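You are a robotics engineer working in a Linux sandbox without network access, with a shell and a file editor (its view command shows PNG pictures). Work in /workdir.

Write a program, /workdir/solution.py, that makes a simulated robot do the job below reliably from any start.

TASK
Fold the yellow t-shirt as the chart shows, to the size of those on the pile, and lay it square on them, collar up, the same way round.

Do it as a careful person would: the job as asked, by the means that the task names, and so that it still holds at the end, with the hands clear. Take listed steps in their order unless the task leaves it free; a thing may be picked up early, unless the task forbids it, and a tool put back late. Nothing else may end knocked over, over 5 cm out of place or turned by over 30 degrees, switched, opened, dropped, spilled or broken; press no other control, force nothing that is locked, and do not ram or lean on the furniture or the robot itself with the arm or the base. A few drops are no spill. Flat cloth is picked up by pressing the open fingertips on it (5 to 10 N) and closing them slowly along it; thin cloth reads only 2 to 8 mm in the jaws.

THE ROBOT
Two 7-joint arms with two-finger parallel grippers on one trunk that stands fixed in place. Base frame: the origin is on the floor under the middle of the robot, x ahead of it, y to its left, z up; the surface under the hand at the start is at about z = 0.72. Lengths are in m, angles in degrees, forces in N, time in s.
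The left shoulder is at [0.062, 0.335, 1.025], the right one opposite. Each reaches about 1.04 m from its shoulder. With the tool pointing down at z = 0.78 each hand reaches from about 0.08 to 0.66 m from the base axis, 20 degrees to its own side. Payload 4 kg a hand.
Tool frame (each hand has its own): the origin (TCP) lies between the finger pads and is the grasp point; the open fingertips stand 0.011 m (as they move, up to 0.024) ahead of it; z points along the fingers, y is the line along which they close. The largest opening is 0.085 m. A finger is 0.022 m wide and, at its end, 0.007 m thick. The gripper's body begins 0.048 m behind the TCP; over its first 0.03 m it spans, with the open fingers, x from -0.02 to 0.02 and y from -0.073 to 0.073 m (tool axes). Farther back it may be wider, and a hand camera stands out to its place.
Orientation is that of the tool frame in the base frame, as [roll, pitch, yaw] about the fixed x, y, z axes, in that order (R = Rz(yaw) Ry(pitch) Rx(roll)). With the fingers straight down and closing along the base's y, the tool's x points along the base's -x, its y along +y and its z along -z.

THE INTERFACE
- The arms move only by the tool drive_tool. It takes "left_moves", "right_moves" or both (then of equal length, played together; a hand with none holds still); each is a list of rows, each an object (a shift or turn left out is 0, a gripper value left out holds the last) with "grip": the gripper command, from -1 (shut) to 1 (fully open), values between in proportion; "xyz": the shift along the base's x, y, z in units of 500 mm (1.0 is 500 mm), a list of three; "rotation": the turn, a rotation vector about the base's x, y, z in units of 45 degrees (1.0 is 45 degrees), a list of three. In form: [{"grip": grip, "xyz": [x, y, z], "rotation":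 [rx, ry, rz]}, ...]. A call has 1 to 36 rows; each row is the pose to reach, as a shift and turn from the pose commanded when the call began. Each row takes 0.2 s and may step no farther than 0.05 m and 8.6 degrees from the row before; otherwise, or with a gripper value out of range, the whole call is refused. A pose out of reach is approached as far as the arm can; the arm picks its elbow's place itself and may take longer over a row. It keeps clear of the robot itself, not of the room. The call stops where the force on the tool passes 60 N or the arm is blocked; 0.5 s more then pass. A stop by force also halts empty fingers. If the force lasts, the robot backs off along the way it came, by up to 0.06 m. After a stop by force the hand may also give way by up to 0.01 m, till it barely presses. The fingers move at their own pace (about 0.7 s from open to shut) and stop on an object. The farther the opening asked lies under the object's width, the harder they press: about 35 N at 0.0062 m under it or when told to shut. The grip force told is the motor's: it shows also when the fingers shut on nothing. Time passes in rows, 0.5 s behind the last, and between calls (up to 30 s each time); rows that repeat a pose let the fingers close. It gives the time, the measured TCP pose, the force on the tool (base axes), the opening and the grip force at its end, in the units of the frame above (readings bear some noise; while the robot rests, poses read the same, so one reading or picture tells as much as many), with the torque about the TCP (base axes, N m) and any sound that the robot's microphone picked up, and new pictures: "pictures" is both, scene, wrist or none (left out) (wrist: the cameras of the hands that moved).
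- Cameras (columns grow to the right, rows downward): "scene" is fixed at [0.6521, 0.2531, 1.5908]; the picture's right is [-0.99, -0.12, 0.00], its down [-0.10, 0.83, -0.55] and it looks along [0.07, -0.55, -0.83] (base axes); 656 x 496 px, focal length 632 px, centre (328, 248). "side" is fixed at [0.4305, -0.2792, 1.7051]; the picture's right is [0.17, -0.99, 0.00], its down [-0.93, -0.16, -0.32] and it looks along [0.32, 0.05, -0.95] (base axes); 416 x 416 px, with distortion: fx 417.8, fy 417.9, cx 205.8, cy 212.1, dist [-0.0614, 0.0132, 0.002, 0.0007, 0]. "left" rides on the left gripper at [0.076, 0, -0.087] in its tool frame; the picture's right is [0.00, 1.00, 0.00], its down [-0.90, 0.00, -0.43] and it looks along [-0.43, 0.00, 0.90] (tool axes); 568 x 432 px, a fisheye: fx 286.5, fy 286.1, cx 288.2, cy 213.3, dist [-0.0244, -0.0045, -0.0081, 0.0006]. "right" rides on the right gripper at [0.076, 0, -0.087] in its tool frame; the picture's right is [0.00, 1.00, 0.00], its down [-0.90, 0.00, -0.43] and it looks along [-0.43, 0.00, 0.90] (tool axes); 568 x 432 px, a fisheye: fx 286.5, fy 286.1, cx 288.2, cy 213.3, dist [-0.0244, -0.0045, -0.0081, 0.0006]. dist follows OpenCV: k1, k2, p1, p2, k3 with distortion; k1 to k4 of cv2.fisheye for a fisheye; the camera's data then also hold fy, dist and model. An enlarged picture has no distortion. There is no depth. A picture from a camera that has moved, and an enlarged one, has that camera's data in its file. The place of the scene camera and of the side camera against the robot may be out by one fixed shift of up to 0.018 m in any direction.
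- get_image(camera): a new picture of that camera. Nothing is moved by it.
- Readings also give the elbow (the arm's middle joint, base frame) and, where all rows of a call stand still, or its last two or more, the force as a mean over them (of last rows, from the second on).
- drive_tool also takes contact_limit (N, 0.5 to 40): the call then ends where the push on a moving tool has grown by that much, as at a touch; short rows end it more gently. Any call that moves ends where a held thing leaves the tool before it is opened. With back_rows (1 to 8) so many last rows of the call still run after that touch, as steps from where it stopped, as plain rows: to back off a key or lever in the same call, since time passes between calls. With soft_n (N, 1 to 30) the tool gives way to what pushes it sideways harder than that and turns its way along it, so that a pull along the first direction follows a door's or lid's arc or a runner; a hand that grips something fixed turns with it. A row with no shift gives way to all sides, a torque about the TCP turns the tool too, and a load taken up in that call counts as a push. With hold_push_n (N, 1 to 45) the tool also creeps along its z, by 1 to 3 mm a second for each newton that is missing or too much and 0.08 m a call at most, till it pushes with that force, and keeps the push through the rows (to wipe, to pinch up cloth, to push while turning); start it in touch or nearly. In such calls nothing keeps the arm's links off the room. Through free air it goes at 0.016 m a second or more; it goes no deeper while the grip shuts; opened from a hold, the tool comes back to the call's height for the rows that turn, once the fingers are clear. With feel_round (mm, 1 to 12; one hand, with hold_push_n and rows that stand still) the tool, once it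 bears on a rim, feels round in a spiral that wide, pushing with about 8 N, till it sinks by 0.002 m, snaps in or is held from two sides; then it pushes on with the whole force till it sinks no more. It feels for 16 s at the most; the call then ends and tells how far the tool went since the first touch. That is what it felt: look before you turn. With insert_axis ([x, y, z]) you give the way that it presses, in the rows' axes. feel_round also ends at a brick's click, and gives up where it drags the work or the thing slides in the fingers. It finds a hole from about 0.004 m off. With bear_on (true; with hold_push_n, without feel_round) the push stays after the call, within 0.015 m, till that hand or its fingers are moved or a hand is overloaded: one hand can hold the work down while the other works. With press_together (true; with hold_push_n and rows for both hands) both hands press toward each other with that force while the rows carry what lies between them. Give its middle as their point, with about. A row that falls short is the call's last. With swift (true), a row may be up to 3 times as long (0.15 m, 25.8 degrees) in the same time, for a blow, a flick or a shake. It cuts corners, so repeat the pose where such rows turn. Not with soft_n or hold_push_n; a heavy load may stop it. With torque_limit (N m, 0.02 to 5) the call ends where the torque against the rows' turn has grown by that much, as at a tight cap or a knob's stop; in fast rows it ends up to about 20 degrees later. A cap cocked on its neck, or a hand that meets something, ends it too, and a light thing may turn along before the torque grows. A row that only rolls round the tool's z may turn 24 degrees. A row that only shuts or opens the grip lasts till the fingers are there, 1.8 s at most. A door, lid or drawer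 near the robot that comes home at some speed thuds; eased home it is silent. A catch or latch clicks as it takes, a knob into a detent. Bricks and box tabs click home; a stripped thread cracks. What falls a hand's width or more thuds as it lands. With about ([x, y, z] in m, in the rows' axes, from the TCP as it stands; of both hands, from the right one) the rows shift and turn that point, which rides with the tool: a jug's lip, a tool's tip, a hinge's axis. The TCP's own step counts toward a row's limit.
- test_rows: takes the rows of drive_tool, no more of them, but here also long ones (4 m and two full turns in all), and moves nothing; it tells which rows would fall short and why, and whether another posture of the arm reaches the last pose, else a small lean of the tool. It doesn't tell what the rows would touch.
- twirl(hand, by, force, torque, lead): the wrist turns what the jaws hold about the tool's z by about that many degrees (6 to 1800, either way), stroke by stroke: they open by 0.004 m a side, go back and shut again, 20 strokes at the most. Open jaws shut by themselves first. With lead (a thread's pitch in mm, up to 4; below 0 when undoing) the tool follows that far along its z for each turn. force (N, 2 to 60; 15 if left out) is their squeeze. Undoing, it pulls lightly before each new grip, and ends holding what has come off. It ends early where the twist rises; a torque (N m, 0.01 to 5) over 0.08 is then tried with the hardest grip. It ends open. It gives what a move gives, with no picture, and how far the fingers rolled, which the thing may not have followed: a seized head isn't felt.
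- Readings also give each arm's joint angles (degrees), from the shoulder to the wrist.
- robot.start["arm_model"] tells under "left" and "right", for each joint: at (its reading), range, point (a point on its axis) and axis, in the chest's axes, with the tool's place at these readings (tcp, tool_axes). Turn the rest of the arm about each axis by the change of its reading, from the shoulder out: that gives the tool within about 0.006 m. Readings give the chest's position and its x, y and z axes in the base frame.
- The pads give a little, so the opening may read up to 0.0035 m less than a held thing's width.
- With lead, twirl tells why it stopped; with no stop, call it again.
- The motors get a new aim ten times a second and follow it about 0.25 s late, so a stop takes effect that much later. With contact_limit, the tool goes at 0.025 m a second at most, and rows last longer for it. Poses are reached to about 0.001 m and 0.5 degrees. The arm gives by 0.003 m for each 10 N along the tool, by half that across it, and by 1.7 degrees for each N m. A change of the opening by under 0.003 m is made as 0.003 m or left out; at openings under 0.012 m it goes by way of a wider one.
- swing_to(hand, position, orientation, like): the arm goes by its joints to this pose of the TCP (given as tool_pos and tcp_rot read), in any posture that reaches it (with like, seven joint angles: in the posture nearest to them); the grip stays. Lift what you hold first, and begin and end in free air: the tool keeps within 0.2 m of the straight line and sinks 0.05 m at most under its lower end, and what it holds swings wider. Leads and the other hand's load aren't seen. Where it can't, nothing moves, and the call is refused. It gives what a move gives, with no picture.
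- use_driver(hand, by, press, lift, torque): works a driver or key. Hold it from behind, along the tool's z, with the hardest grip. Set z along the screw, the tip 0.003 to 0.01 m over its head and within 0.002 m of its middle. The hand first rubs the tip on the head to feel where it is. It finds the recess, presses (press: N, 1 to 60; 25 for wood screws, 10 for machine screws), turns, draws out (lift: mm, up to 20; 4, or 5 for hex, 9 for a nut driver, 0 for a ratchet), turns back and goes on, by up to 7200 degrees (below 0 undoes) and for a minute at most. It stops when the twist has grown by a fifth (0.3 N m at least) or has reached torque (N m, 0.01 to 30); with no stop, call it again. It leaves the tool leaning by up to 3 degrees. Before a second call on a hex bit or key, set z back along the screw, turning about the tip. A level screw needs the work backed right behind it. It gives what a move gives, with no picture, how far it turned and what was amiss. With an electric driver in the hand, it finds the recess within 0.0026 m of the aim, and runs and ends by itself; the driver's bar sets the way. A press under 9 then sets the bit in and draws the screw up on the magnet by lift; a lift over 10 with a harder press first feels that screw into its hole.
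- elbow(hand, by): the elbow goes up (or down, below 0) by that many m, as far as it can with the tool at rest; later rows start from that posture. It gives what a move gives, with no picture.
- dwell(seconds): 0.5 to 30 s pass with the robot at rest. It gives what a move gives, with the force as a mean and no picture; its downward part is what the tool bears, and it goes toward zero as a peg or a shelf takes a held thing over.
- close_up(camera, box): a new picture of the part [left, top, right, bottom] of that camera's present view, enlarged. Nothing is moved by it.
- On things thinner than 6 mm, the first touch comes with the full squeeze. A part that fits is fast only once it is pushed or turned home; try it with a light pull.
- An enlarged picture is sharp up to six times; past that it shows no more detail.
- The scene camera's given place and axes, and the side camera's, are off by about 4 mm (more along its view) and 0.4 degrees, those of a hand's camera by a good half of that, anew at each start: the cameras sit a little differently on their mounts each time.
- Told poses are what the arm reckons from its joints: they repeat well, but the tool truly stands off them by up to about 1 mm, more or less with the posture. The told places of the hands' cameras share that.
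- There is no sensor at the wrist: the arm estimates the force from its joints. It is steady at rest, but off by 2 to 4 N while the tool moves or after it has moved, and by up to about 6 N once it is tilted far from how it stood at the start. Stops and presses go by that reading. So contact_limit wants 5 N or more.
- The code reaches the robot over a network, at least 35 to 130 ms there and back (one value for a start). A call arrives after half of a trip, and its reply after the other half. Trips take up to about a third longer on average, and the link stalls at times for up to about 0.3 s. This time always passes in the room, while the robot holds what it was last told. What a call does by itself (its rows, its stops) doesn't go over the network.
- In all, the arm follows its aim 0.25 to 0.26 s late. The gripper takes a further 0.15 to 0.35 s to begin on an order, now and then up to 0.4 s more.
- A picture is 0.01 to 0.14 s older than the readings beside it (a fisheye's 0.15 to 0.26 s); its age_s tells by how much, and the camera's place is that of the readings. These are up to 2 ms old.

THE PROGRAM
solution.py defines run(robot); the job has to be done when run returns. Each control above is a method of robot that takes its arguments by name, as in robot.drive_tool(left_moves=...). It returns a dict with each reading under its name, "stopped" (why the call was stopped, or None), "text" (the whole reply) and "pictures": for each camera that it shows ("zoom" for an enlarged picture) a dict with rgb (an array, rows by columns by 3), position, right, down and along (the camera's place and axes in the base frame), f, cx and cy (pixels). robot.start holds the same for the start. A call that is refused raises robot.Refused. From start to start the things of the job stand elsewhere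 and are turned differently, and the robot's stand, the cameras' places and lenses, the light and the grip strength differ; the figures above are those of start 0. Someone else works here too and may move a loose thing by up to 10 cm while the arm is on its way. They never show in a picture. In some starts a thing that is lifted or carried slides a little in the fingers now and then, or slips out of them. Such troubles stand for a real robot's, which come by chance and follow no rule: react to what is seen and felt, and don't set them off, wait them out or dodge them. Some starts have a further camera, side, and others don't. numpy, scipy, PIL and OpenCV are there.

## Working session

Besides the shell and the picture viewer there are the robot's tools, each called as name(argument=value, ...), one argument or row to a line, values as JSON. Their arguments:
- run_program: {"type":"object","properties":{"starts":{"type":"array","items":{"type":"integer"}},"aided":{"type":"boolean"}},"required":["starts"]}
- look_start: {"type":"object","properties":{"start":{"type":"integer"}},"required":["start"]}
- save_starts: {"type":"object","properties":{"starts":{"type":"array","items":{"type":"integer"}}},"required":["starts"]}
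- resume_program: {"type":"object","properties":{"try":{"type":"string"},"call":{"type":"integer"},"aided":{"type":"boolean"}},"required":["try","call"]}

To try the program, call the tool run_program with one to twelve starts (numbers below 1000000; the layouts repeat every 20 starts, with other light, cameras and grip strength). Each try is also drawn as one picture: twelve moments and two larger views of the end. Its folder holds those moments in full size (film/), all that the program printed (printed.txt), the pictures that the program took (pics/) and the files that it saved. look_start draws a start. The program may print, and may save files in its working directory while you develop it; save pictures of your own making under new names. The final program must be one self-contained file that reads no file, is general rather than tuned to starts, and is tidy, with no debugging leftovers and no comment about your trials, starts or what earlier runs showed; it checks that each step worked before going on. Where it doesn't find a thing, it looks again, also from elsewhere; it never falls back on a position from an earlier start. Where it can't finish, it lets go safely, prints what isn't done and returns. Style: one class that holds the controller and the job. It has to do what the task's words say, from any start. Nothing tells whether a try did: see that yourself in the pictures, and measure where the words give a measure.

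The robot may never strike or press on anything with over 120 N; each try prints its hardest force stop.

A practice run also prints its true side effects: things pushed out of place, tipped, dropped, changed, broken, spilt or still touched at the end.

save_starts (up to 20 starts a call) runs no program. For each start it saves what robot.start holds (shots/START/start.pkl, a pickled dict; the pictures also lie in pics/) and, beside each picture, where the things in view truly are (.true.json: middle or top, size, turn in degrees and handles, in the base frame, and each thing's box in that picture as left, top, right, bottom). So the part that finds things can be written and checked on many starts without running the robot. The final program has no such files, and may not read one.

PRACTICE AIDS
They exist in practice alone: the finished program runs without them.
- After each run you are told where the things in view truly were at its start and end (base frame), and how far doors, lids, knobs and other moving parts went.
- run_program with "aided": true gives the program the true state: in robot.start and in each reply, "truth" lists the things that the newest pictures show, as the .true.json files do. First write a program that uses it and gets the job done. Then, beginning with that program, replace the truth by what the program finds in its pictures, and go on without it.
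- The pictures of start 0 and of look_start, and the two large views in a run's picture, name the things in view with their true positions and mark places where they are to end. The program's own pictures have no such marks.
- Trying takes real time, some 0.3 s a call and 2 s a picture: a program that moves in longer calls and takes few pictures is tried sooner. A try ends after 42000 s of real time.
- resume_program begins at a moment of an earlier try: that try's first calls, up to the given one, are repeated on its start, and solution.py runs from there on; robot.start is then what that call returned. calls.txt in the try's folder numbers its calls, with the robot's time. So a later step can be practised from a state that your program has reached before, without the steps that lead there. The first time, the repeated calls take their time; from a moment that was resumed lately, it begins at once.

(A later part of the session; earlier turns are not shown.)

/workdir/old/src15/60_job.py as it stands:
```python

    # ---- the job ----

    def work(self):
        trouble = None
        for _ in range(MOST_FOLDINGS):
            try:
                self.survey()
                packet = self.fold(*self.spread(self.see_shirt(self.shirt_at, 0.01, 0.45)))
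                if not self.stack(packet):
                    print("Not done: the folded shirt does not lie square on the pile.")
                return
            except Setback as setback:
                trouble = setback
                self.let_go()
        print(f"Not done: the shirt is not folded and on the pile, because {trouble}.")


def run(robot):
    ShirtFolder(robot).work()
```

```bash
cd /workdir; cp -r src old/src16; cat src/10_vision.py src/20_motion.py
```

```text
# ---- pictures ----

def project(picture, points):
    """Where points fall in a hand's picture (column, row), and whether they show there clear of the fingers."""
    offset = points - picture["position"]
    x, y, z = (offset @ picture[axis] for axis in ("right", "down", "along"))
    if picture.get("model") == "fisheye":
        radius = np.hypot(x, y) + 1e-9
        theta = np.arctan2(radius, z)
        scale = theta * np.polyval([*picture["dist"][::-1], 1], theta ** 2) / radius
        shown = theta < 0.95
    else:
        scale = 1 / np.maximum(z, 0.01)
        shown = z > 0.01
    column = picture["f"] * x * scale + picture["cx"]
    row = picture.get("fy", picture["f"]) * y * scale + picture["cy"]
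    rows, columns = picture["rgb"].shape[:2]
    shown &= (column > 1) & (column < columns - 2) & (row > 1) & (row < rows - 2)
    if picture.get("fingers_shut"):
        shown &= y < 0.125 * z + 0.7 * np.maximum(np.abs(x) - 0.2 * z, 0)
    else:
        shown &= (y < 0.125 * z) | ((np.abs(x) < 0.30 * z) & (y < 0.38 * z))
    return column, row, shown


def top_view(picture, centre, half, res, height=0.002):
    """Sort what a picture shows on the plane at this height into table, yellow cloth and the blue of a print."""
    origin = np.asarray(centre, float) - half
    steps = np.arange(round(2 * half / res) + 1) * res
    x, y = np.meshgrid(origin[0] + steps, origin[1] + steps, indexing="ij")
    column, row, seen = project(picture, np.dstack([x, y, np.full_like(x, TABLE_Z + height)]))
    rgb = cv2.GaussianBlur(picture["rgb"].astype(np.float32), (0, 0), 0.9)
    rgb = cv2.remap(rgb, column.astype(np.float32), row.astype(np.float32), cv2.INTER_LINEAR)
    if not seen.any():
        return View(origin, res, seen, seen, seen, seen)
    blueness = np.log((rgb[..., 2] + 4) / (rgb[..., 0] + 4))
    light = rgb[..., 0] / np.percentile(rgb[..., 0][seen], 70)
    bluest = np.sort(blueness[seen & (light > 0.45)])
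    level = bluest[max(len(bluest) // 2, len(bluest) - round(0.08 / res ** 2))]
    return View(origin, res, seen, seen & (np.abs(blueness - level) < 0.10) & (light > 0.3),
                seen & (blueness < level - 0.58), seen & (blueness > level + 0.22))


def relief(pictures, view):
    """The height of the surface at each cell of a view: that at which the pictures' grain agrees best, where it does agree."""
    def blurred(image, sigma):
        return cv2.GaussianBlur(image, (0, 0), sigma)

    places = cells_of(view, np.ones_like(view.seen)).reshape(*view.seen.shape, 2)
    shades = [np.log(blurred(picture["rgb"].astype(np.float32).sum(2), 0.7) + 10) for picture in pictures]
    grains = [shade - blurred(shade, 4) for shade in shades]
    heights = np.arange(-0.004, 0.13, 0.002)
    agreement = []
    for height in heights:
        points = np.dstack([places, np.full(view.seen.shape, TABLE_Z + height)])
        seen = [cv2.remap(grain, *np.float32(project(picture, points)[:2]), cv2.INTER_LINEAR) for picture, grain in zip(pictures, grains)]
        seen = [grain / np.sqrt(blurred(grain ** 2, 2) + 1e-5) for grain in seen]
        agreement.append(blurred(np.mean([a * b for a, b in itertools.combinations(seen, 2)], 0), 4))
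    return np.where(np.max(agreement, 0) > 0.3, heights[np.argmax(agreement, 0)], 0.0)


def disc(radius):
    size = 2 * max(1, round(radius)) + 1
    return cv2.getStructuringElement(cv2.MORPH_ELLIPSE, (size, size))


def morph(mask, operation, radius):
    return cv2.morphologyEx(mask.astype(np.uint8), operation, disc(radius)) > 0


def cells_of(view, mask):
    return view.origin + view.res * np.argwhere(mask)


def sample(view, image, points):
    index = np.moveaxis((np.asarray(points) - view.origin) / view.res, -1, 0)
    return ndimage.map_coordinates(image.astype(np.float32), index.reshape(2, -1), order=1).reshape(index.shape[1:])


def hull_mask(view, points):
    corners = cv2.convexHull(np.round(16 * (points - view.origin) / view.res).astype(np.int32)[:, ::-1].copy())
    return cv2.fillConvexPoly(np.zeros(view.seen.shape, np.uint8), corners, 1, shift=4) > 0


def largest(mask):
    labels, count = ndimage.label(mask)
    return labels == 1 + np.argmax(np.bincount(labels.ravel())[1:]) if count else mask


def rectangle(frame, length, width):
    return place(frame, np.array([1, 1, -1, -1]) * length / 2, np.array([1, -1, -1, 1]) * width / 2)


def best_frame(cost, guess):
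    simplex = guess + np.vstack([np.zeros(3), np.diag([0.01, 0.01, 5])])
    return optimize.minimize(cost, guess, method="Nelder-Mead", options={"initial_simplex": simplex, "xatol": 1e-3, "fatol": 1e-4}).x


def outline(half, spacing=0.008):
    """Points along the outline that has this left half, and the outward direction at each."""
    corners = np.vstack([half, half[-2::-1] * (1, -1)])
    points, normals = [], []
    for a, b in zip(corners, corners[1:]):
        count = math.ceil(np.linalg.norm(b - a) / spacing)
        points += [a + (b - a) * (k + 0.5) / count for k in range(count)]
        normals += [left_of(unit(b - a))] * count
    return np.array(points), np.array(normals)


def find_pile(picture, centre, half, res):
    """The frame (middle, heading of the collar) of the printed thing that has a folded shirt's outline, and its fit."""
    view = top_view(picture, centre, half, res, PILE_HEIGHT - 0.011)
    solid = ndimage.binary_fill_holes(view.cloth | view.ink)
    blurred = cv2.GaussianBlur(solid.astype(np.float32), (0, 0), 0.005 / res)
    points, normals = outline(FOLDED)
    camera = picture["position"]

    def fit(frame):
        edge, outward = place(frame, *points.T), place((0, 0, frame[2]), *normals.T)
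        foot = (camera[:2] - edge) * 0.02 / (camera[2] - TABLE_Z)
        edge += foot * ((foot * outward).sum(1) > 0)[:, None]
        return np.mean(sample(view, blurred, edge - 0.007 * outward) - sample(view, blurred, edge + 0.007 * outward))

    best = (None, 0.0)
    prints, count = ndimage.label(morph(view.ink & morph(solid, cv2.MORPH_ERODE, 0.02 / res), cv2.MORPH_DILATE, 0.012 / res))
    for label in range(1, count + 1):
        spot = cells_of(view, prints == label).mean(0)
        guess = max((np.append(place((*spot, heading), s, t), heading) for heading in range(-180, 180, 10)
                     for s in (0.045, 0.06) for t in (-0.02, -0.005)), key=fit)
        frame = best_frame(lambda frame: -fit(frame), guess)
        if fit(frame) > best[1]:
            best = (frame, fit(frame))
    return best


def pile_mask(view, picture, pile):
    """The cells of a view of the table that the pile covers or hides."""
    corners = rectangle(pile, PILE_SIZE[0] + 0.02, PILE_SIZE[1] + 0.02)
    camera = picture["position"]
    spread = (camera[2] - TABLE_Z) / (camera[2] - TABLE_Z - PILE_HEIGHT)
    return hull_mask(view, np.vstack([corners, camera[:2] + (corners - camera[:2]) * spread]))


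def front_edge(view, top, beside):
    """The table's edge toward the robot, as a frame on it that heads into the table."""
    points = cells_of(view, top & morph(beside, cv2.MORPH_DILATE, 1.5))
    points = points[np.linalg.norm(points, axis=1) < 0.9]
    best = np.zeros(len(points), bool)
    for heading in np.arange(-80, 80, 0.5):
        depth = points @ along(heading)
        counts, bins = np.histogram(depth, np.arange(0.0, 0.8, 0.008))
        near = np.abs(depth - bins[np.argmax(counts)] - 0.004) < 0.008
        if near.sum() > best.sum():
            best = near
    if best.sum() * view.res < 0.3:
        return None
    middle = points[best].mean(0)
    normal = np.linalg.svd(points[best] - middle, full_matrices=False)[2][1]
    return np.append(middle, angle_of(normal * np.sign(normal @ middle)))


def plan_lane(view, blocked, edge, pile, shirt):
    """Where to spread the shirt: the frame of its hem at which both hands have the most reach and room to spare."""
    room = (ndimage.distance_transform_edt(~blocked) - ndimage.distance_transform_edt(blocked)) * view.res
    hems = np.stack(np.meshgrid(np.arange(0.3, 0.8, 0.005), np.arange(-0.7, 0.7, 0.005)), -1).reshape(-1, 2)
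    hems = hems[np.abs(local(edge, hems)[:, 0] - 0.07) < 0.12]
    beside = (*pile[:2], edge[2])
    hems = hems[local(beside, hems)[:, 1] * np.sign(local(beside, shirt)[1]) > 0.2]
    s, t = (grid.ravel() for grid in np.meshgrid(np.linspace(0, SHIRT_LENGTH, 12), np.linspace(-1, 1, 7)))
    body, sleeves = (t * np.interp(s, [0.0, 0.18, 0.34, SHIRT_LENGTH], half) for half in ([0.175, 0.175, 0.165, 0.06], [0.175, 0.2, 0.24, 0.1]))
    best = (-np.inf,)
    for heading in range(-44, 41, 4):
        def at(s, t):
            return hems + place((0, 0, heading), s, t)

        def clearance(t):
            return sample(view, room, hems[:, None] + place((0, 0, heading), s, t)).min(1)

        lay = [1.045 - distance(hand, at(SHIRT_LENGTH - 0.03, SIDE[hand] * 0.135)) for hand in HANDS]
        pick = [0.98 - distance(hand, at(0.31, SIDE[hand] * 0.135)) for hand in HANDS]
        fold = [1.0 - np.min([np.maximum(distance(hand, at(0.02, side * 0.14)), distance(OTHER[hand], at(0.335, side * 0.215)))
                               for hand in HANDS], 0) for side in (1, -1)]
        inside = [local(edge, at(0, side * SHIRT_HALF))[:, 0] - 0.005 for side in (1, -1)]
        spare = clearance(sleeves) + 0.01
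        clear = [2 * clearance(body), np.maximum(spare, 0.5 * spare)]
        margins = np.array([np.min(margin, 0) for margin in (lay, pick, fold, inside, clear)])
        askew = np.radians(np.abs(np.degrees(np.arctan2(*at(0.2, 0).T[::-1])) - heading))
        score = np.minimum(margins.min(0), 0.025) + 4 * np.minimum(margins.min(0), 0.005) - 0.03 * askew ** 2
        score += 0.2 * np.minimum(margins, [[0.06], [0.1], [0.1], [0.04], [0.06]]).sum(0)
        i = np.argmax(score)
        if score[i] > best[0]:
            best = (score[i], np.append(hems[i], heading), margins[:, i])
    return best[1:]


def sight_of(view, cloth):
    """The largest piece of this cloth."""
    mask = ndimage.binary_fill_holes(largest(morph(cloth, cv2.MORPH_OPEN, 2)))
    ink = cells_of(view, largest(view.ink & morph(mask, cv2.MORPH_ERODE, 2)))
    return Sight(view, mask, cells_of(view, mask), mask.sum() * view.res ** 2, ink.mean(0) if len(ink) * view.res ** 2 > 2e-4 else None)


def widest_pair(points):
    """The two points of an outline that lie farthest apart."""
    hull = cv2.convexHull(points.astype(np.float32))[:, 0].astype(float)
    i, j = np.unravel_index(np.argmax(np.linalg.norm(hull[:, None] - hull, axis=2)), (len(hull),) * 2)
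    return hull[i], hull[j]


def corner_at(points, tip):
    """A corner of the cloth: its tip, and the heading in which it sticks out."""
    return tip, angle_of(tip - points[np.linalg.norm(points - tip, axis=1) < 0.04].mean(0))


def corner_toward(points, heading):
    return corner_at(points, points[np.argmax(points @ along(heading))])


def outermost(points, s, side):
    """How far to this side points (s, t) reach at this station."""
    near = np.abs(points[:, 0] - s) < 0.006
    return (side * points[near, 1]).max() if near.any() else 0.0


def end_of(points, t, end):
    """How far ahead (end 1) or back (end -1) points (s, t) reach on this line."""
    return end * outermost(points[:, ::-1], t, end)


def match_shirt(sight):
    """The frame of the flat shirt whose outline best follows the cloth's, if only in part, and the length over which it does."""
    res, half, middle = 0.005, 66, 0.22
    shrink = sight.view.res / res
    small = cv2.GaussianBlur(cv2.resize(sight.mask.astype(np.float32), None, fx=shrink, fy=shrink, interpolation=cv2.INTER_AREA), (0, 0), 0.8)
    places = sight.view.origin + (np.moveaxis(np.indices(small.shape), 0, -1) + 0.5) * res - sight.view.res / 2
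    points, normals = outline(SHIRT - (middle, 0), res)
    best = (None, -np.inf)
    for heading in range(-180, 180, 4):
        def cells(points):
            return np.round(place((0, 0, heading), *points.T) / res + half).astype(np.int32)

        kernel = cv2.fillPoly(np.zeros((2 * half + 1,) * 2, np.float32), [cells(points)[:, ::-1].copy()], 5 * res ** 2)
        for inside in (1, -1):
            np.add.at(kernel, tuple(cells(points - inside * 0.008 * normals).T), inside * res)
        score = cv2.filter2D(small, -1, kernel, borderType=cv2.BORDER_CONSTANT) - 5 * sight.area
        if sight.ink is not None:
            print_at = places + place((0, 0, heading), PRINT_AT[0] - middle, PRINT_AT[1])
            score -= 5 * np.maximum(np.linalg.norm(print_at - sight.ink, axis=2) - 0.03, 0)
        cell = np.unravel_index(score.argmax(), score.shape)
        if score[cell] > best[1]:
            best = (np.append(place((*places[cell], heading), -middle), heading), score[cell])
    return best


def fit_shirt(sight, heading, sides=(1, -1)):
    """The frame (middle of the hem, heading of the collar) of a shirt whose named sides lie spread, and its outline's error."""
    outside = (ndimage.distance_transform_edt(~sight.mask) - ndimage.distance_transform_edt(sight.mask)) * sight.view.res
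    across = np.linspace(-0.12 if -1 in sides else -0.06, 0.12 if 1 in sides else 0.06, 17)
    s = np.concatenate([*(np.linspace(0.05, 0.22, 9) for _ in sides), np.interp(np.abs(across), BODY[:2:-1, 1], BODY[:2:-1, 0])])
    t = np.concatenate([*(np.full(9, side * SHIRT_HALF) for side in sides), across])

    def offsets(frame):
        return sample(sight.view, outside, place(frame, s, t))

    def cost(frame):
        return np.log1p((offsets(frame) / 0.006) ** 2).mean()

    guesses = []
    for turned in heading + np.arange(-40, 41, 5):
        frame = (*sight.points.mean(0), turned)
        guesses.append(np.append(place(frame, local(frame, sight.points)[:, 0].max() - SHIRT_LENGTH, -0.04 * sum(sides)), turned))
    frame = best_frame(cost, min(guesses, key=cost))
    return frame, math.sqrt(np.mean(offsets(frame) ** 2))


def fit_box(points, heading):
    """The rectangle that best fits a folded thing lying about this way."""
    def extent(turned):
        return np.percentile(local((0, 0, turned), points), [2, 98], axis=0)

    heading = min(heading + np.arange(-40, 40.5, 0.5), key=lambda turned: np.prod(np.diff(extent(turned), axis=0)))
    low, high = extent(heading)
    frame = np.append(place((0, 0, heading), *(low + high) / 2), heading)
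    return Box(frame, *(high - low) / 0.96, local(frame, points))


def overhang(box):
    """How far a box's points stand out over it: behind it, to its right, ahead of it and to its left."""
    return np.concatenate([-box.points.min(0), box.points.max(0)]) - np.tile([box.length, box.width], 2) / 2


class ShirtFolder:
    def __init__(self, robot):
        self.robot = robot
        self.reply = robot.start
        self.aim = {hand: self.measured(hand, WIDE) for hand in HANDS}
        self.ahead = {hand: bearing(hand, self.aim[hand].tip) for hand in HANDS}
        self.edge = self.pile = self.lane = self.shirt_at = None

    # ---- moving the arms ----

    def measured(self, hand, width):
        rot = Rotation.from_euler("xyz", self.reply[hand + "_tcp_rot"], degrees=True)
        fingers = rot.apply(UP)
        slant = along(angle_of(fingers)) * math.degrees(math.acos(np.clip(-fingers[2], -1, 1)))
        pose = Pose(np.array(self.reply[hand + "_tool_pos"]) + fingers * finger_lead(width), 0.0, slant, width)
        facing = -(rotation_of(pose).inv() * rot).as_rotvec(degrees=True)[2]
        return pose._replace(facing=bearing(hand, pose.tip) + wrap(facing - bearing(hand, pose.tip)))

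    def drive(self, rows, **options):
        """Send rows of poses; True if they all ran and the hands got to the last."""
        moves = {}
        for hand, poses in rows.items():
            start = self.aim[hand]
            moves[hand + "_moves"] = [
                {"grip": float(np.clip(2 * pose.width / WIDE - 1, -1, 1)),
                 "xyz": ((tcp_of(pose) - tcp_of(start)) / 0.5).tolist(),
                 "rotation": ((rotation_of(pose) * rotation_of(start).inv()).as_rotvec() / (math.pi / 4)).tolist()}
                for pose in poses]
        self.reply = self.robot.drive_tool(**moves, **options)
        arrived = not self.reply["stopped"]
        for hand, poses in rows.items():
            got = self.measured(hand, poses[-1].width)
            arrived &= np.linalg.norm(got.tip - poses[-1].tip) < 0.025
            arrived &= (rotation_of(got) * rotation_of(poses[-1]).inv()).magnitude() < 0.15
        for hand, poses in rows.items():
            self.aim[hand] = poses[-1] if arrived and not options else self.measured(hand, poses[-1].width)
        return bool(arrived)

    @staticmethod
    def rows_needed(a, b):
        turn = 4 * max((rotation_of(blend(a, b, f + 0.25)) * rotation_of(blend(a, b, f)).inv()).magnitude() for f in (0, 0.375, 0.75))
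        sway = 0.024 * turn + 1.6 * abs(finger_lead(b.width) - finger_lead(a.width))
        way = np.linalg.norm(b.tip - a.tip)
        return max(1, math.ceil(max(way / b.step, (way + sway) / 0.049, turn / 0.143) - 1e-6))

    def move(self, paths, **options):
        """Take the hands through their poses in step with each other."""
        rows = {hand: [] for hand in paths}
        last = {hand: self.aim[hand] for hand in paths}
        for i in range(max(len(path) for path in paths.values())):
            goal = {hand: path[min(i, len(path) - 1)] for hand, path in paths.items()}
            count = max(self.rows_needed(last[hand], goal[hand]) for hand in paths)
            for hand in paths:
                rows[hand] += [blend(last[hand], goal[hand], (k + 1) / count) for k in range(count)]
            last = goal
        total = len(next(iter(rows.values())))
        return all(self.drive({hand: poses[i:i + 36] for hand, poses in rows.items()}, **options)
                   for i in range(0, total, 36))

    def go(self, paths, **options):
        if not self.move(paths, **options):
            raise Setback(self.reply["stopped"] or "an arm fell short")

    def go_pairs(self, *pairs):
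        self.go({hand: [pair[hand] for pair in pairs] for hand in HANDS})

    def swing(self, hand, pose):
        """Go to a pose in free air with the elbow up, where it is clear of the walls and of the other arm."""
        like = [-SIDE[hand] * bearing(hand, pose.tip), 15, 0, 85, 0, 55, 0]
        try:
            self.reply = self.robot.swing_to(hand=hand, position=tcp_of(pose._replace(width=self.aim[hand].width)).tolist(),
                                             orientation=rotation_of(pose).as_euler("xyz", degrees=True).tolist(), like=like)
        except self.robot.Refused:
            return False
        self.aim[hand] = self.measured(hand, self.aim[hand].width)
        return not self.reply["stopped"]

    def straighten(self, hand):
        """Bring the elbow back up where it has wandered to the side."""
        if abs(self.reply[hand + "_joint angles"][2]) > 35:
            self.swing(hand, self.aim[hand])

    @staticmethod
    def camera_pose(position, heading, pitch):
        """The pose that puts a hand's camera here, looking pitch degrees up from straight down."""
        pose = Pose(np.array(position), heading, along(heading) * (pitch + CAMERA_TILT), WIDE)
        return shifted(pose, -rotation_of(pose).apply(CAMERA_ON_TOOL - UP * finger_lead(WIDE)))

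    def picture(self, hand):
        return {**self.robot.get_image(camera=hand)["pictures"][hand], "fingers_shut": self.aim[hand].width < 0.01}

    def parked(self, hand, busy):
        """A pose of waiting, well to its own side of the place where the other hand is busy."""
        aside = max(local(self.edge, busy)[1] + SIDE[hand] * 0.45, local(self.edge, self.pile[:2])[1] - 0.38)
        aside -= local(self.edge, SHOULDER[hand][:2])[1]
        heading = self.edge[2] + math.degrees(math.asin(np.clip(aside / 0.54, -0.95, 0.95)))
        heading = SIDE[hand] * np.clip(SIDE[hand] * heading, -25, 60)
        return Pose(above(SHOULDER[hand][:2] + 0.54 * along(heading), 0.32), heading, 10 * along(heading), WIDE)

    def clear_of_table(self, hand):
        pose = self.aim[hand]
        return pose._replace(tip=above(pose.tip, max(0.10, pose.tip[2] - TABLE_Z)), step=0.045)

    def from_pile(self, points):
        return np.linalg.norm(np.maximum(np.abs(local(self.pile, points)) - np.array(PILE_SIZE) / 2, 0), axis=-1)

    def clear_of_pile(self, pose, by=0.006):
        points = gripper_points(pose)
        return not ((self.from_pile(points[:, :2]) < 0.012) & (points[:, 2] < TABLE_Z + PILE_HEIGHT + by)).any()

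    def over_pile(self, pose):
        """The pose, raised as far as it takes to clear the pile."""
        while not self.clear_of_pile(pose):
            pose = shifted(pose, UP * 0.005)
        return pose

    @staticmethod
    def nearest_hand(*spots):
        return min(HANDS, key=lambda hand: max(distance(hand, spot) for spot in spots))
```

```bash
cd /workdir; cat src/30_survey.py src/40_spread.py src/60_job.py
```

```text
    # ---- finding the table, the pile and the shirt ----

    def survey(self):
        """Look over the table till its edge, the pile and the shirt are found, and choose the lane for the work."""
        pictures = []
        for turned in (0, 20, -12):
            def lookout(hand, reach, pitch):
                heading = self.ahead[hand] + turned
                return self.camera_pose(above(SHOULDER[hand][:2] + reach * along(heading), 0.50), heading, pitch)

            for hand in HANDS[::-1 if turned < 0 else 1]:
                self.swing(hand, lookout(hand, 0.50, 0))
            pictures += [self.picture(hand) for hand in HANDS]
            self.move({hand: [lookout(hand, 0.58, 20)] for hand in HANDS})
            pictures += [self.picture(hand) for hand in HANDS]
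            if self.map_table(pictures):
                return
        raise Setback("the table, the pile and the shirt are not all in sight")

    def map_table(self, pictures):
        centre, half, res = (0.6, 0.0), 0.95, 0.004
        pile, fit = max((find_pile(picture, centre, half, res) for picture in pictures), key=lambda found: found[1])
        views = [top_view(picture, centre, half, res) for picture in pictures]
        view = views[0]
        table = largest(morph(np.any([v.table for v in views], 0), cv2.MORPH_OPEN, 5))
        cloth = np.any([v.cloth | v.ink for v in views], 0)
        edge = front_edge(view, table, morph(np.any([v.seen & ~v.table for v in views], 0) & ~table & ~cloth, cv2.MORPH_OPEN, 4))
        if fit < 0.5 or edge is None:
            return False
        inward = local(edge, cells_of(view, np.ones_like(table)))[:, 0].reshape(table.shape)
        labels, _ = ndimage.label(cloth & (inward > -0.05) & (inward < 0.62))
        on_table = np.isin(labels, labels[morph(table, cv2.MORPH_DILATE, 3) & (labels > 0)])
        shirt = sight_of(view, on_table & ~np.any([pile_mask(view, picture, pile) for picture in pictures], 0))
        if shirt.area < 0.008:
            return False
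        blocked = morph((inward > 0.03) & ~table & ~on_table, cv2.MORPH_OPEN, 5)
        blocked |= hull_mask(view, rectangle(pile, PILE_SIZE[0] + 0.01, PILE_SIZE[1] + 0.01))
        self.pile, self.edge, self.shirt_at = pile, edge, shirt.points.mean(0)
        self.lane, self.margins = plan_lane(view, blocked, edge, pile, self.shirt_at)
        return True

    def look_from(self, hand, xy, height, heading, pitch):
        other = OTHER[hand]
        self.go({hand: [self.clear_of_table(hand), self.camera_pose(above(xy, height), heading, pitch)],
                 other: [self.clear_of_table(other), self.parked(other, xy)]})
        for arm in HANDS:
            self.straighten(arm)
        return self.picture(hand)

    def shirt_in(self, picture, middle, thick):
        view = top_view(picture, middle, 0.45, 0.002, thick)
        return sight_of(view, (view.cloth | view.ink) & ~pile_mask(view, picture, self.pile))

    def see_shirt(self, middle=None, thick=0.004, height=0.54):
        """The shirt from above, looked for round this place, else in the lane, and then all over the table."""
        middle = place(self.lane, 0.21) if middle is None else middle
        for _ in range(2):
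            xy = middle - 0.26 * height * along(self.lane[2])
            sight = self.shirt_in(self.look_from(self.nearest_hand(middle), xy, height, self.lane[2], -3), middle, thick)
            if sight.area > 0.012:
                return sight
            self.survey()
            middle = self.shirt_at
        raise Setback("the shirt is not in sight")

    def see_pile(self):
        hand = self.nearest_hand(self.pile)
        heading = bearing(hand, self.pile)
        return self.look_from(hand, self.pile[:2] - 0.06 * along(heading), 0.46, heading, 0)

    def find_pile_again(self):
        pile, fit = find_pile(self.see_pile(), self.pile[:2], 0.3, 0.002)
        if fit < 0.5:
            self.survey()
        else:
            self.pile = pile

    # ---- taking hold of cloth and letting go ----

    def holds(self, hand):
        return self.aim[hand].width == 0 and self.reply[hand + "_grip_width"] > 0.0012

    def check_holds(self, hands=HANDS):
        if not all(self.holds(hand) for hand in hands):
            raise Setback("the cloth has slipped out of the fingers")

    def straddle(self, hand, spot, outward, facing, tilt, thick=0.0, draw=0.004, width=0.04, turns=48, floor=0.0, other=None):
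        """The poses, open and shut, of a pinch with one finger on the cloth at this spot and the other outward of it."""
        tilts = np.arange(-36, 67, 2)
        options = []
        for turned in range(-turns, turns + 1, 8):
            out = along(facing + turned + math.copysign(90, wrap(outward - facing)))
            slants = np.outer(tilts, along(facing + turned)) - out * math.degrees(math.asin(thick / width))
            costs = strain(hand, above(spot + out * width / 2, floor + 0.008), slants, other) + np.abs(tilts - tilt) / 3 + abs(turned) / 2
            options += [(cost, facing + turned, slant, out) for cost, slant in zip(costs, slants) if np.isfinite(cost)]
        for _, facing, slant, out in sorted(options, key=lambda option: option[0]):
            pose = resting(Pose(None, facing, slant, width), spot + out * width / 2, floor - PRESS)
            if floor >= PILE_HEIGHT or self.clear_of_pile(pose):
                return pose, resting(pose, spot + out * draw, floor - PRESS, width=0.0)
        raise OutOfReach(f"the {hand} hand has no room to pinch the cloth")

    def straddles(self, wishes, **options):
        """Pinches for the hands' wishes (spot, outward, facing, tilt); the nearer hand makes way for the farther one."""
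        grips = {}
        for hand in far_first({hand: wish[0] for hand, wish in wishes.items()}):
            grips[hand] = self.straddle(hand, *wishes[hand], other=grips.get(OTHER[hand], [None])[0], **options)
        return grips

    def approach(self, poses):
        """Bring these hands to just above these poses, and the other one out of the way."""
        paths = {hand: [self.clear_of_table(hand), shifted(pose, UP * 0.10), shifted(pose, UP * 0.055), shifted(pose, UP * 0.03)]
                 for hand, pose in poses.items()}
        for hand in set(HANDS) - set(poses):
            paths[hand] = [self.clear_of_table(hand), self.parked(hand, poses[OTHER[hand]].tip[:2])]
        self.go(paths)

    def check_pinch(self, hands, thickness=0.0):
        if not all(self.holds(hand) and self.reply[hand + "_grip_width"] > thickness for hand in hands):
            self.let_go()
            raise Miss("the fingers have missed the cloth")

    def pinch(self, grips, strokes=5, thickness=0.0):
        """Set the open fingertips on the cloth and close them along it."""
        self.approach({hand: grip[0] for hand, grip in grips.items()})
        rows = {}
        for hand, (opened, shut) in grips.items():
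            self.aim[hand] = self.measured(hand, opened.width)
            sway = np.append(along(opened.facing), 0) * 0.0015
            rows[hand] = [shifted(opened, UP * 0.01), shifted(opened, UP * 0.003), opened]
            rows[hand] += [shifted(blend(opened, shut, min(1, k / strokes)), sway * (k % 2)) for k in range(1, strokes + 3)]
        self.go(rows)
        self.check_pinch(grips, thickness)

    @staticmethod
    def letting_go(hand, pose, onward, rows, other=None):
        """The poses for a way of letting go, with the hand moving on in this direction."""
        way = rows[-2][0]
        most = max(66, np.linalg.norm(pose.slant) + 3)
        slant = reach(hand, pose.tip[:2] + onward * way, height_of(pose), pose.facing, pose.slant, most, other=other).slant
        return [resting(pose, pose.tip[:2] + onward * on, height_of(pose) + rise, width=width, step=0.045,
                        slant=pose.slant + (slant - pose.slant) * min(1, on / way)) for on, rise, width in rows]

    def let_go(self):
        """Lower whatever the hands hold up into the lane, and open them."""
        for hand in HANDS:
            self.aim[hand] = self.measured(hand, self.aim[hand].width)
        shut = [hand for hand in HANDS if self.aim[hand].width == 0]
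        if any(self.holds(hand) and height_of(self.aim[hand]) > 0.08 for hand in shut):
            for pair in (self.pair(0.3, 0.3, 0.11, 35), self.pair(0.06, 0.05, 0.11, 25)):
                self.move({hand: [pair[hand]] for hand in shut})
        self.move({hand: [shifted(self.aim[hand], UP * rise, width=0.04) for rise in (0.004, 0.008, 0.012, 0.016, 0.05)]
                   for hand in HANDS})

    def slide(self, frame, goal, thick):
        """Press the open fingertips on the cloth in the middle of this frame, and slide and turn it on the table to the goal."""
        hand = self.nearest_hand(frame, goal)
        turn = 1.04 * wrap(goal[2] - frame[2])
        facing = bearing(hand, frame) - turn / 4
        leans = [np.linalg.norm(reach(hand, spot[:2], 0.02, facing, np.zeros(2)).slant) for spot in (frame, goal)]
        start = Pose(above(frame, thick), facing, along(facing) * leans[0], WIDE)
        self.approach({hand: start})
        self.move({hand: [resting(start, frame, 0.004)]}, contact_limit=5)
        pressed = Pose(np.append(goal[:2], self.aim[hand].tip[2]), facing, along(bearing(hand, goal)) * leans[1], WIDE, 0.012)
        self.move({hand: [pressed._replace(facing=facing + turn * share) for share in (0.2, 1)]}, hold_push_n=8)
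        self.move({hand: [shifted(self.aim[hand], UP * 0.05, step=0.025)]})

    # ---- spreading the shirt ----

    def pair(self, s, height, half, tilt, toe_in=20, step=0.045):
        """Poses of both hands side by side in the lane."""
        heading = self.lane[2]
        return {hand: reach(hand, place(self.lane, s, side * half), height, heading - side * toe_in, tilt * along(heading - side * 20), 100, step)
                for hand, side in SIDE.items()}

    def corner_grips(self, corners, style, deeper):
        """Pinches for the corners (tip, heading) that the hands are to take."""
        across = corners["left"][0] - corners["right"][0]
        heading = self.lane[2] + np.clip(wrap(angle_of(across) - 90 - self.lane[2]), -20, 20)
        wishes = {}
        for hand, (tip, sticking_out) in corners.items():
            facing = heading - SIDE[hand] * style.toe_in
            flank = math.copysign(90, wrap(sticking_out - facing))
            askew = wrap(sticking_out - facing - flank)
            facing += askew - np.clip(askew, -55, 55)
            spot = tip - (style.inset + deeper) * along(sticking_out) - style.draw * along(facing + flank)
            wishes[hand] = spot, facing + flank, facing, 25 if np.linalg.norm(across) < 0.2 else 10
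        return self.straddles(wishes, draw=style.draw)

    def farthest(self, half, limit):
        """How far along the lane, up to this limit, both hands can hold the shirt up."""
        def reachable(s):
            self.pair(s, HANG_HEIGHT - 0.08, half, 45)
            self.pair(s, HANG_HEIGHT, half, 45)
            return s

        return first_possible(reachable, np.arange(limit, 0.1, -0.01))

    def hold_up(self, style):
        """Lift the shirt clear of the table and draw it taut between the hands; gives half their distance."""
        left, right = (self.aim[hand].tip[:2] for hand in HANDS)
        picked = local(self.lane, (left + right) / 2)[0]
        half = np.clip(np.linalg.norm(left - right) / 2 - 0.008, 0.07, style.widest - 0.005)
        s, tilt = (self.farthest(0.15, SHIRT_LENGTH) - style.swing, 60) if style.swing else (0.25, 45)
        self.go_pairs({hand: shifted(self.aim[hand], UP * 0.06, step=0.03) for hand in HANDS},
                      self.pair((picked + s) / 2, 0.25, half, 30, (style.toe_in + 20) / 2), self.pair(s, HANG_HEIGHT, half, tilt, style.toe_in),
                      self.pair(s, HANG_HEIGHT + 0.002, half, tilt, style.toe_in))
        self.check_holds()
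        slack = self.move({hand: [pose] for hand, pose in self.pair(s, HANG_HEIGHT, style.widest, tilt, style.toe_in).items()}, contact_limit=5)
        self.check_holds()
        return np.linalg.norm(self.aim["left"].tip - self.aim["right"].tip) / 2 - (0 if slack else 0.008)

    def lay_down(self, half, style):
        """Draw the hanging shirt along the lane onto the table, and let go of it."""
        onward, drop = (1, 0.05) if style.away else (-1, 0.015)

        def pair(s, height, tilt, step=0.045):
            return self.pair(s, height, half, tilt, style.toe_in, step)

        def descent(far):
            start, end = (style.near, far)[::onward]
            if style.swing:
                out = pair(start, HANG_HEIGHT, 60, 0.0495)
                way = [{hand: shifted(pose, -style.swing * np.append(along(self.lane[2]), 0), step=0.01) for hand, pose in out.items()},
                       out, pair(start, HANG_HEIGHT - 0.08, 60)]
            else:
                way = [pair(start + onward * on, HANG_HEIGHT - down, 25 if style.away else 45) for on, down in ((0, 0), (0.015, 0.05))]
            way += [pair((start + end) / 2, 0.21 if style.swing else 0.23, 35), pair(end - 0.04 * onward, drop + 0.03, 30), pair(end, drop, 30, 0.02)]
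            return {hand: [pair[hand] for pair in way] + self.letting_go(hand, way[-1][hand], -along(self.lane[2] - SIDE[hand] * style.splay), STROKE)
                    for hand in HANDS}

        limit = 0.40 if style.away else self.farthest(0.15, SHIRT_LENGTH) if style.swing else SHIRT_LENGTH + 0.05
        paths = first_possible(descent, np.arange(limit, 0.2, -0.01))
        self.go({hand: [self.over_pile(pose) for pose in path] for hand, path in paths.items()})

    def handiest_spot(self, shirt, misses):
        """A spot on the cloth near one of its ends, where a hand comes at it most easily."""
        inner = cells_of(shirt.view, morph(shirt.mask, cv2.MORPH_ERODE, (0.015 + 0.004 * misses) / shirt.view.res))
        inner = inner[(local(self.edge, inner)[:, 0] > 0.03) & (self.from_pile(inner) > 0.05)]
        if not len(inner):
            return shirt.points.mean(0)
        stretch = np.maximum(np.minimum(*(distance(hand, inner) for hand in HANDS)) - 0.85, 0)
        return inner[np.argmax(np.linalg.norm(inner - shirt.points.mean(0), axis=1) - 3 * stretch)]

    def lay_across(self, spot, height):
        """Pinch the shirt with one hand at this spot, which lies no higher than this; hang it up, and lay it across the lane."""
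        hand = self.nearest_hand(spot)

        def pose(xy, height, step=0.045):
            return reach(hand, xy, height, bearing(hand, xy), 10 * along(bearing(hand, xy)), 90, step)

        def way(half):
            far, middle, near = (place(self.lane, 0.16, SIDE[hand] * t) for t in (-half, 0, half))
            poses = [pose(spot, 0.3), pose((2 * spot + far) / 3, 0.56), pose(far, 0.54), pose(far, 0.46), pose(middle, 0.24), pose(near, 0.04)]
            return poses + self.letting_go(hand, poses[-1], unit(near - far), DROP)

        path = first_possible(way, (0.16, 0.12, 0.08, 0.04))
        start = pose(spot, height)._replace(width=0.05)
        self.approach({hand: start})
        self.move({hand: [resting(start, spot, 0.0)]}, contact_limit=6)
        self.go({hand: [self.aim[hand]._replace(width=width) for width in (0.04, 0.03, 0.02, 0.01, 0, 0, 0)]})
        self.check_pinch([hand])
        self.go({hand: [self.over_pile(pose) for pose in path], OTHER[hand]: [self.parked(OTHER[hand], self.lane[:2])]})

    def side_by_side(self, a, b):
        """The ways to share two corners between the hands."""
        apart = local(self.lane, a[0])[1] - local(self.lane, b[0])[1]
        ways = [dict(zip(HANDS, order)) for order in ((a, b), (b, a))[::1 if apart > 0 else -1]]
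        return ways if abs(apart) < 0.1 else ways[:1]

    def known_holds(self, shirt, points, last):
        """Where the shirt's outline can be made out: the holds that lead to its hanging by the hem, front toward the robot."""
        frame, fit = match_shirt(shirt)
        hem = {side: corner_toward(points, frame[2] + side * 135) for side in (1, -1)}
        top = {side: corner_toward(points, frame[2] + side * 60) for side in (1, -1)}
        has_hem = {side: np.linalg.norm(hem[side][0] - place(frame, 0, side * SHIRT_HALF)) < 0.04 for side in hem}
        has_top = {side: (local(frame, top[side][0]) * (1, side) > (0.2, 0.1)).all() for side in top}
        if fit < (0.45 if all(has_hem.values()) else 0.52):
            return
        print_may_hide = local(frame, shirt.points)[:, 0].max() < 0.4
        face_up = shirt.ink is not None or (print_may_hide and abs(wrap(frame[2] - self.lane[2])) > 90)
        turn = abs(wrap(frame[2] + 180 * face_up - self.lane[2]))
        by_hem, by_top = ({hand: ends[-side if face_up else side] for hand, side in SIDE.items()} for ends in (hem, top))
        if turn < 110:
            holds = [(BY_HEM, by_hem)] * (all(has_hem.values()) and not face_up) + [(BY_TOP, by_top)] * all(has_top.values())
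            yield from holds[::-1 if last is BY_HEM else 1]
        for side in (1, -1):
            if has_hem[side] and has_top[side]:
                yield from ((BY_CORNERS, corners) for corners in self.side_by_side(hem[side], top[side]))

    def holds_for(self, shirt, last, lay):
        """The ways (style, corner for each hand) to take the shirt next, the most promising first."""
        on_table = local(self.edge, shirt.points)[:, 0] > -0.03
        points = shirt.points[on_table & (np.minimum(*(distance(hand, shirt.points) for hand in HANDS)) < 0.97)]
        if len(points) < 500:
            return
        heading = self.lane[2]
        if last is BY_HEAP:
            ahead = points @ along(heading)
            yield BY_TOP, {"left": corner_toward(points[ahead < ahead.min() + 0.2], heading + 85), "right": corner_toward(points, heading - 130)}
        if last is BY_TOP:
            near = {hand: corner_toward(points, heading + side * 145) for hand, side in SIDE.items()}
            if abs(np.linalg.norm(near["left"][0] - near["right"][0]) - 2 * SHIRT_HALF) < 0.05:
                yield BY_HEM, near
        yield from self.known_holds(shirt, points, last)
        if last is not None:
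            far = {hand: corner_toward(points, heading + side * 60) for hand, side in SIDE.items()}
            if lay % 4 and np.linalg.norm(far["left"][0] - far["right"][0]) > 0.2:
                yield BY_CORNERS, far
            lowest = corner_toward(points, heading)
            opposite = corner_at(points, points[np.argmax(np.linalg.norm(points - lowest[0], axis=1))])
            yield from ((BY_CORNERS, corners) for corners in self.side_by_side(lowest, opposite))
        ends = [corner_at(points, tip) for tip in widest_pair(points)]
        yield from ((BY_HEAP, corners) for corners in self.side_by_side(*ends))

    def choose_hold(self, shirt, last, lay, misses):
        """The best hold that the hands can take; after misses a deeper one, and then the next best."""
        possible = []
        for style, corners in self.holds_for(shirt, last, lay):
            try:
                possible.append((style, first_possible(lambda deeper: self.corner_grips(corners, style, deeper),
                                                       0.01 * (misses % 2) + np.array([0, 0.012, 0.024]))))
            except OutOfReach:
                continue
            if len(possible) > misses // 2:
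                break
        return possible[misses // 2 % len(possible)] if possible else (None, None)

    def lies_ready(self, shirt, leeway):
        """The shirt's frame if it lies flat and face down in the lane, else None."""
        frame, error = fit_shirt(shirt, self.lane[2])
        outline = local(frame, shirt.points)
        whole = all(outermost(outline, 0.07, side) > 0.135 and (side * outline[:, 1]).max() > 0.18 for side in (1, -1))
        in_lane = abs(wrap(frame[2] - self.lane[2])) < 18 and np.linalg.norm(frame[:2] - self.lane[:2]) < 0.08
        hem = np.median([end_of(outline, t, -1) for t in np.linspace(-0.11, 0.11, 7)])
        return frame if shirt.ink is None and error < 0.008 + leeway and whole and in_lane and hem < 0.032 else None

    def spread(self, shirt):
        """Hang the shirt by two corners and lay it out, by better ones each time, till it lies flat and face down."""
        last, misses = None, 0
        for lay in range(MOST_LAYS):
            frame = self.lies_ready(shirt, 0.0003 * lay) if last is not None else None
            if frame is not None:
                return frame, shirt
            style, grips = self.choose_hold(shirt, last, lay, misses)
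            try:
                if grips:
                    self.pinch(grips, 4 if style.draw > 0.01 else 5)
                    self.lay_down(self.hold_up(style), style)
                elif lay == 0 and shirt.area < 0.05:
                    self.slide((*shirt.points.mean(0), 0), (*place(self.lane, 0.14, 0.015), 0), 0.05)
                else:
                    self.lay_across(self.handiest_spot(shirt, misses), 0.05)
                last, misses = style, 0
            except Miss:
                misses += 1
            except Setback:
                self.let_go()
                last, misses = None, 0
            shirt = self.see_shirt(shirt.points.mean(0) if misses and last is None else None)
        raise Setback("the shirt would not lie flat")

    # ---- the job ----

    def work(self):
        trouble = None
        for tries_left in reversed(range(MOST_FOLDINGS)):
            try:
                self.survey()
                packet = self.fold(*self.spread(self.see_shirt(self.shirt_at, 0.01, 0.45)))
                stack = self.stack(packet)
                if self.lies_square(*stack):
                    return
                trouble = "it does not lie square on the pile"
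                if tries_left:
                    self.take_off(*stack)
            except Setback as setback:
                trouble = setback
                self.let_go()
        print(f"Not done: the shirt is not folded neatly onto the pile, because {trouble}.")


def run(robot):
    ShirtFolder(robot).work()
```

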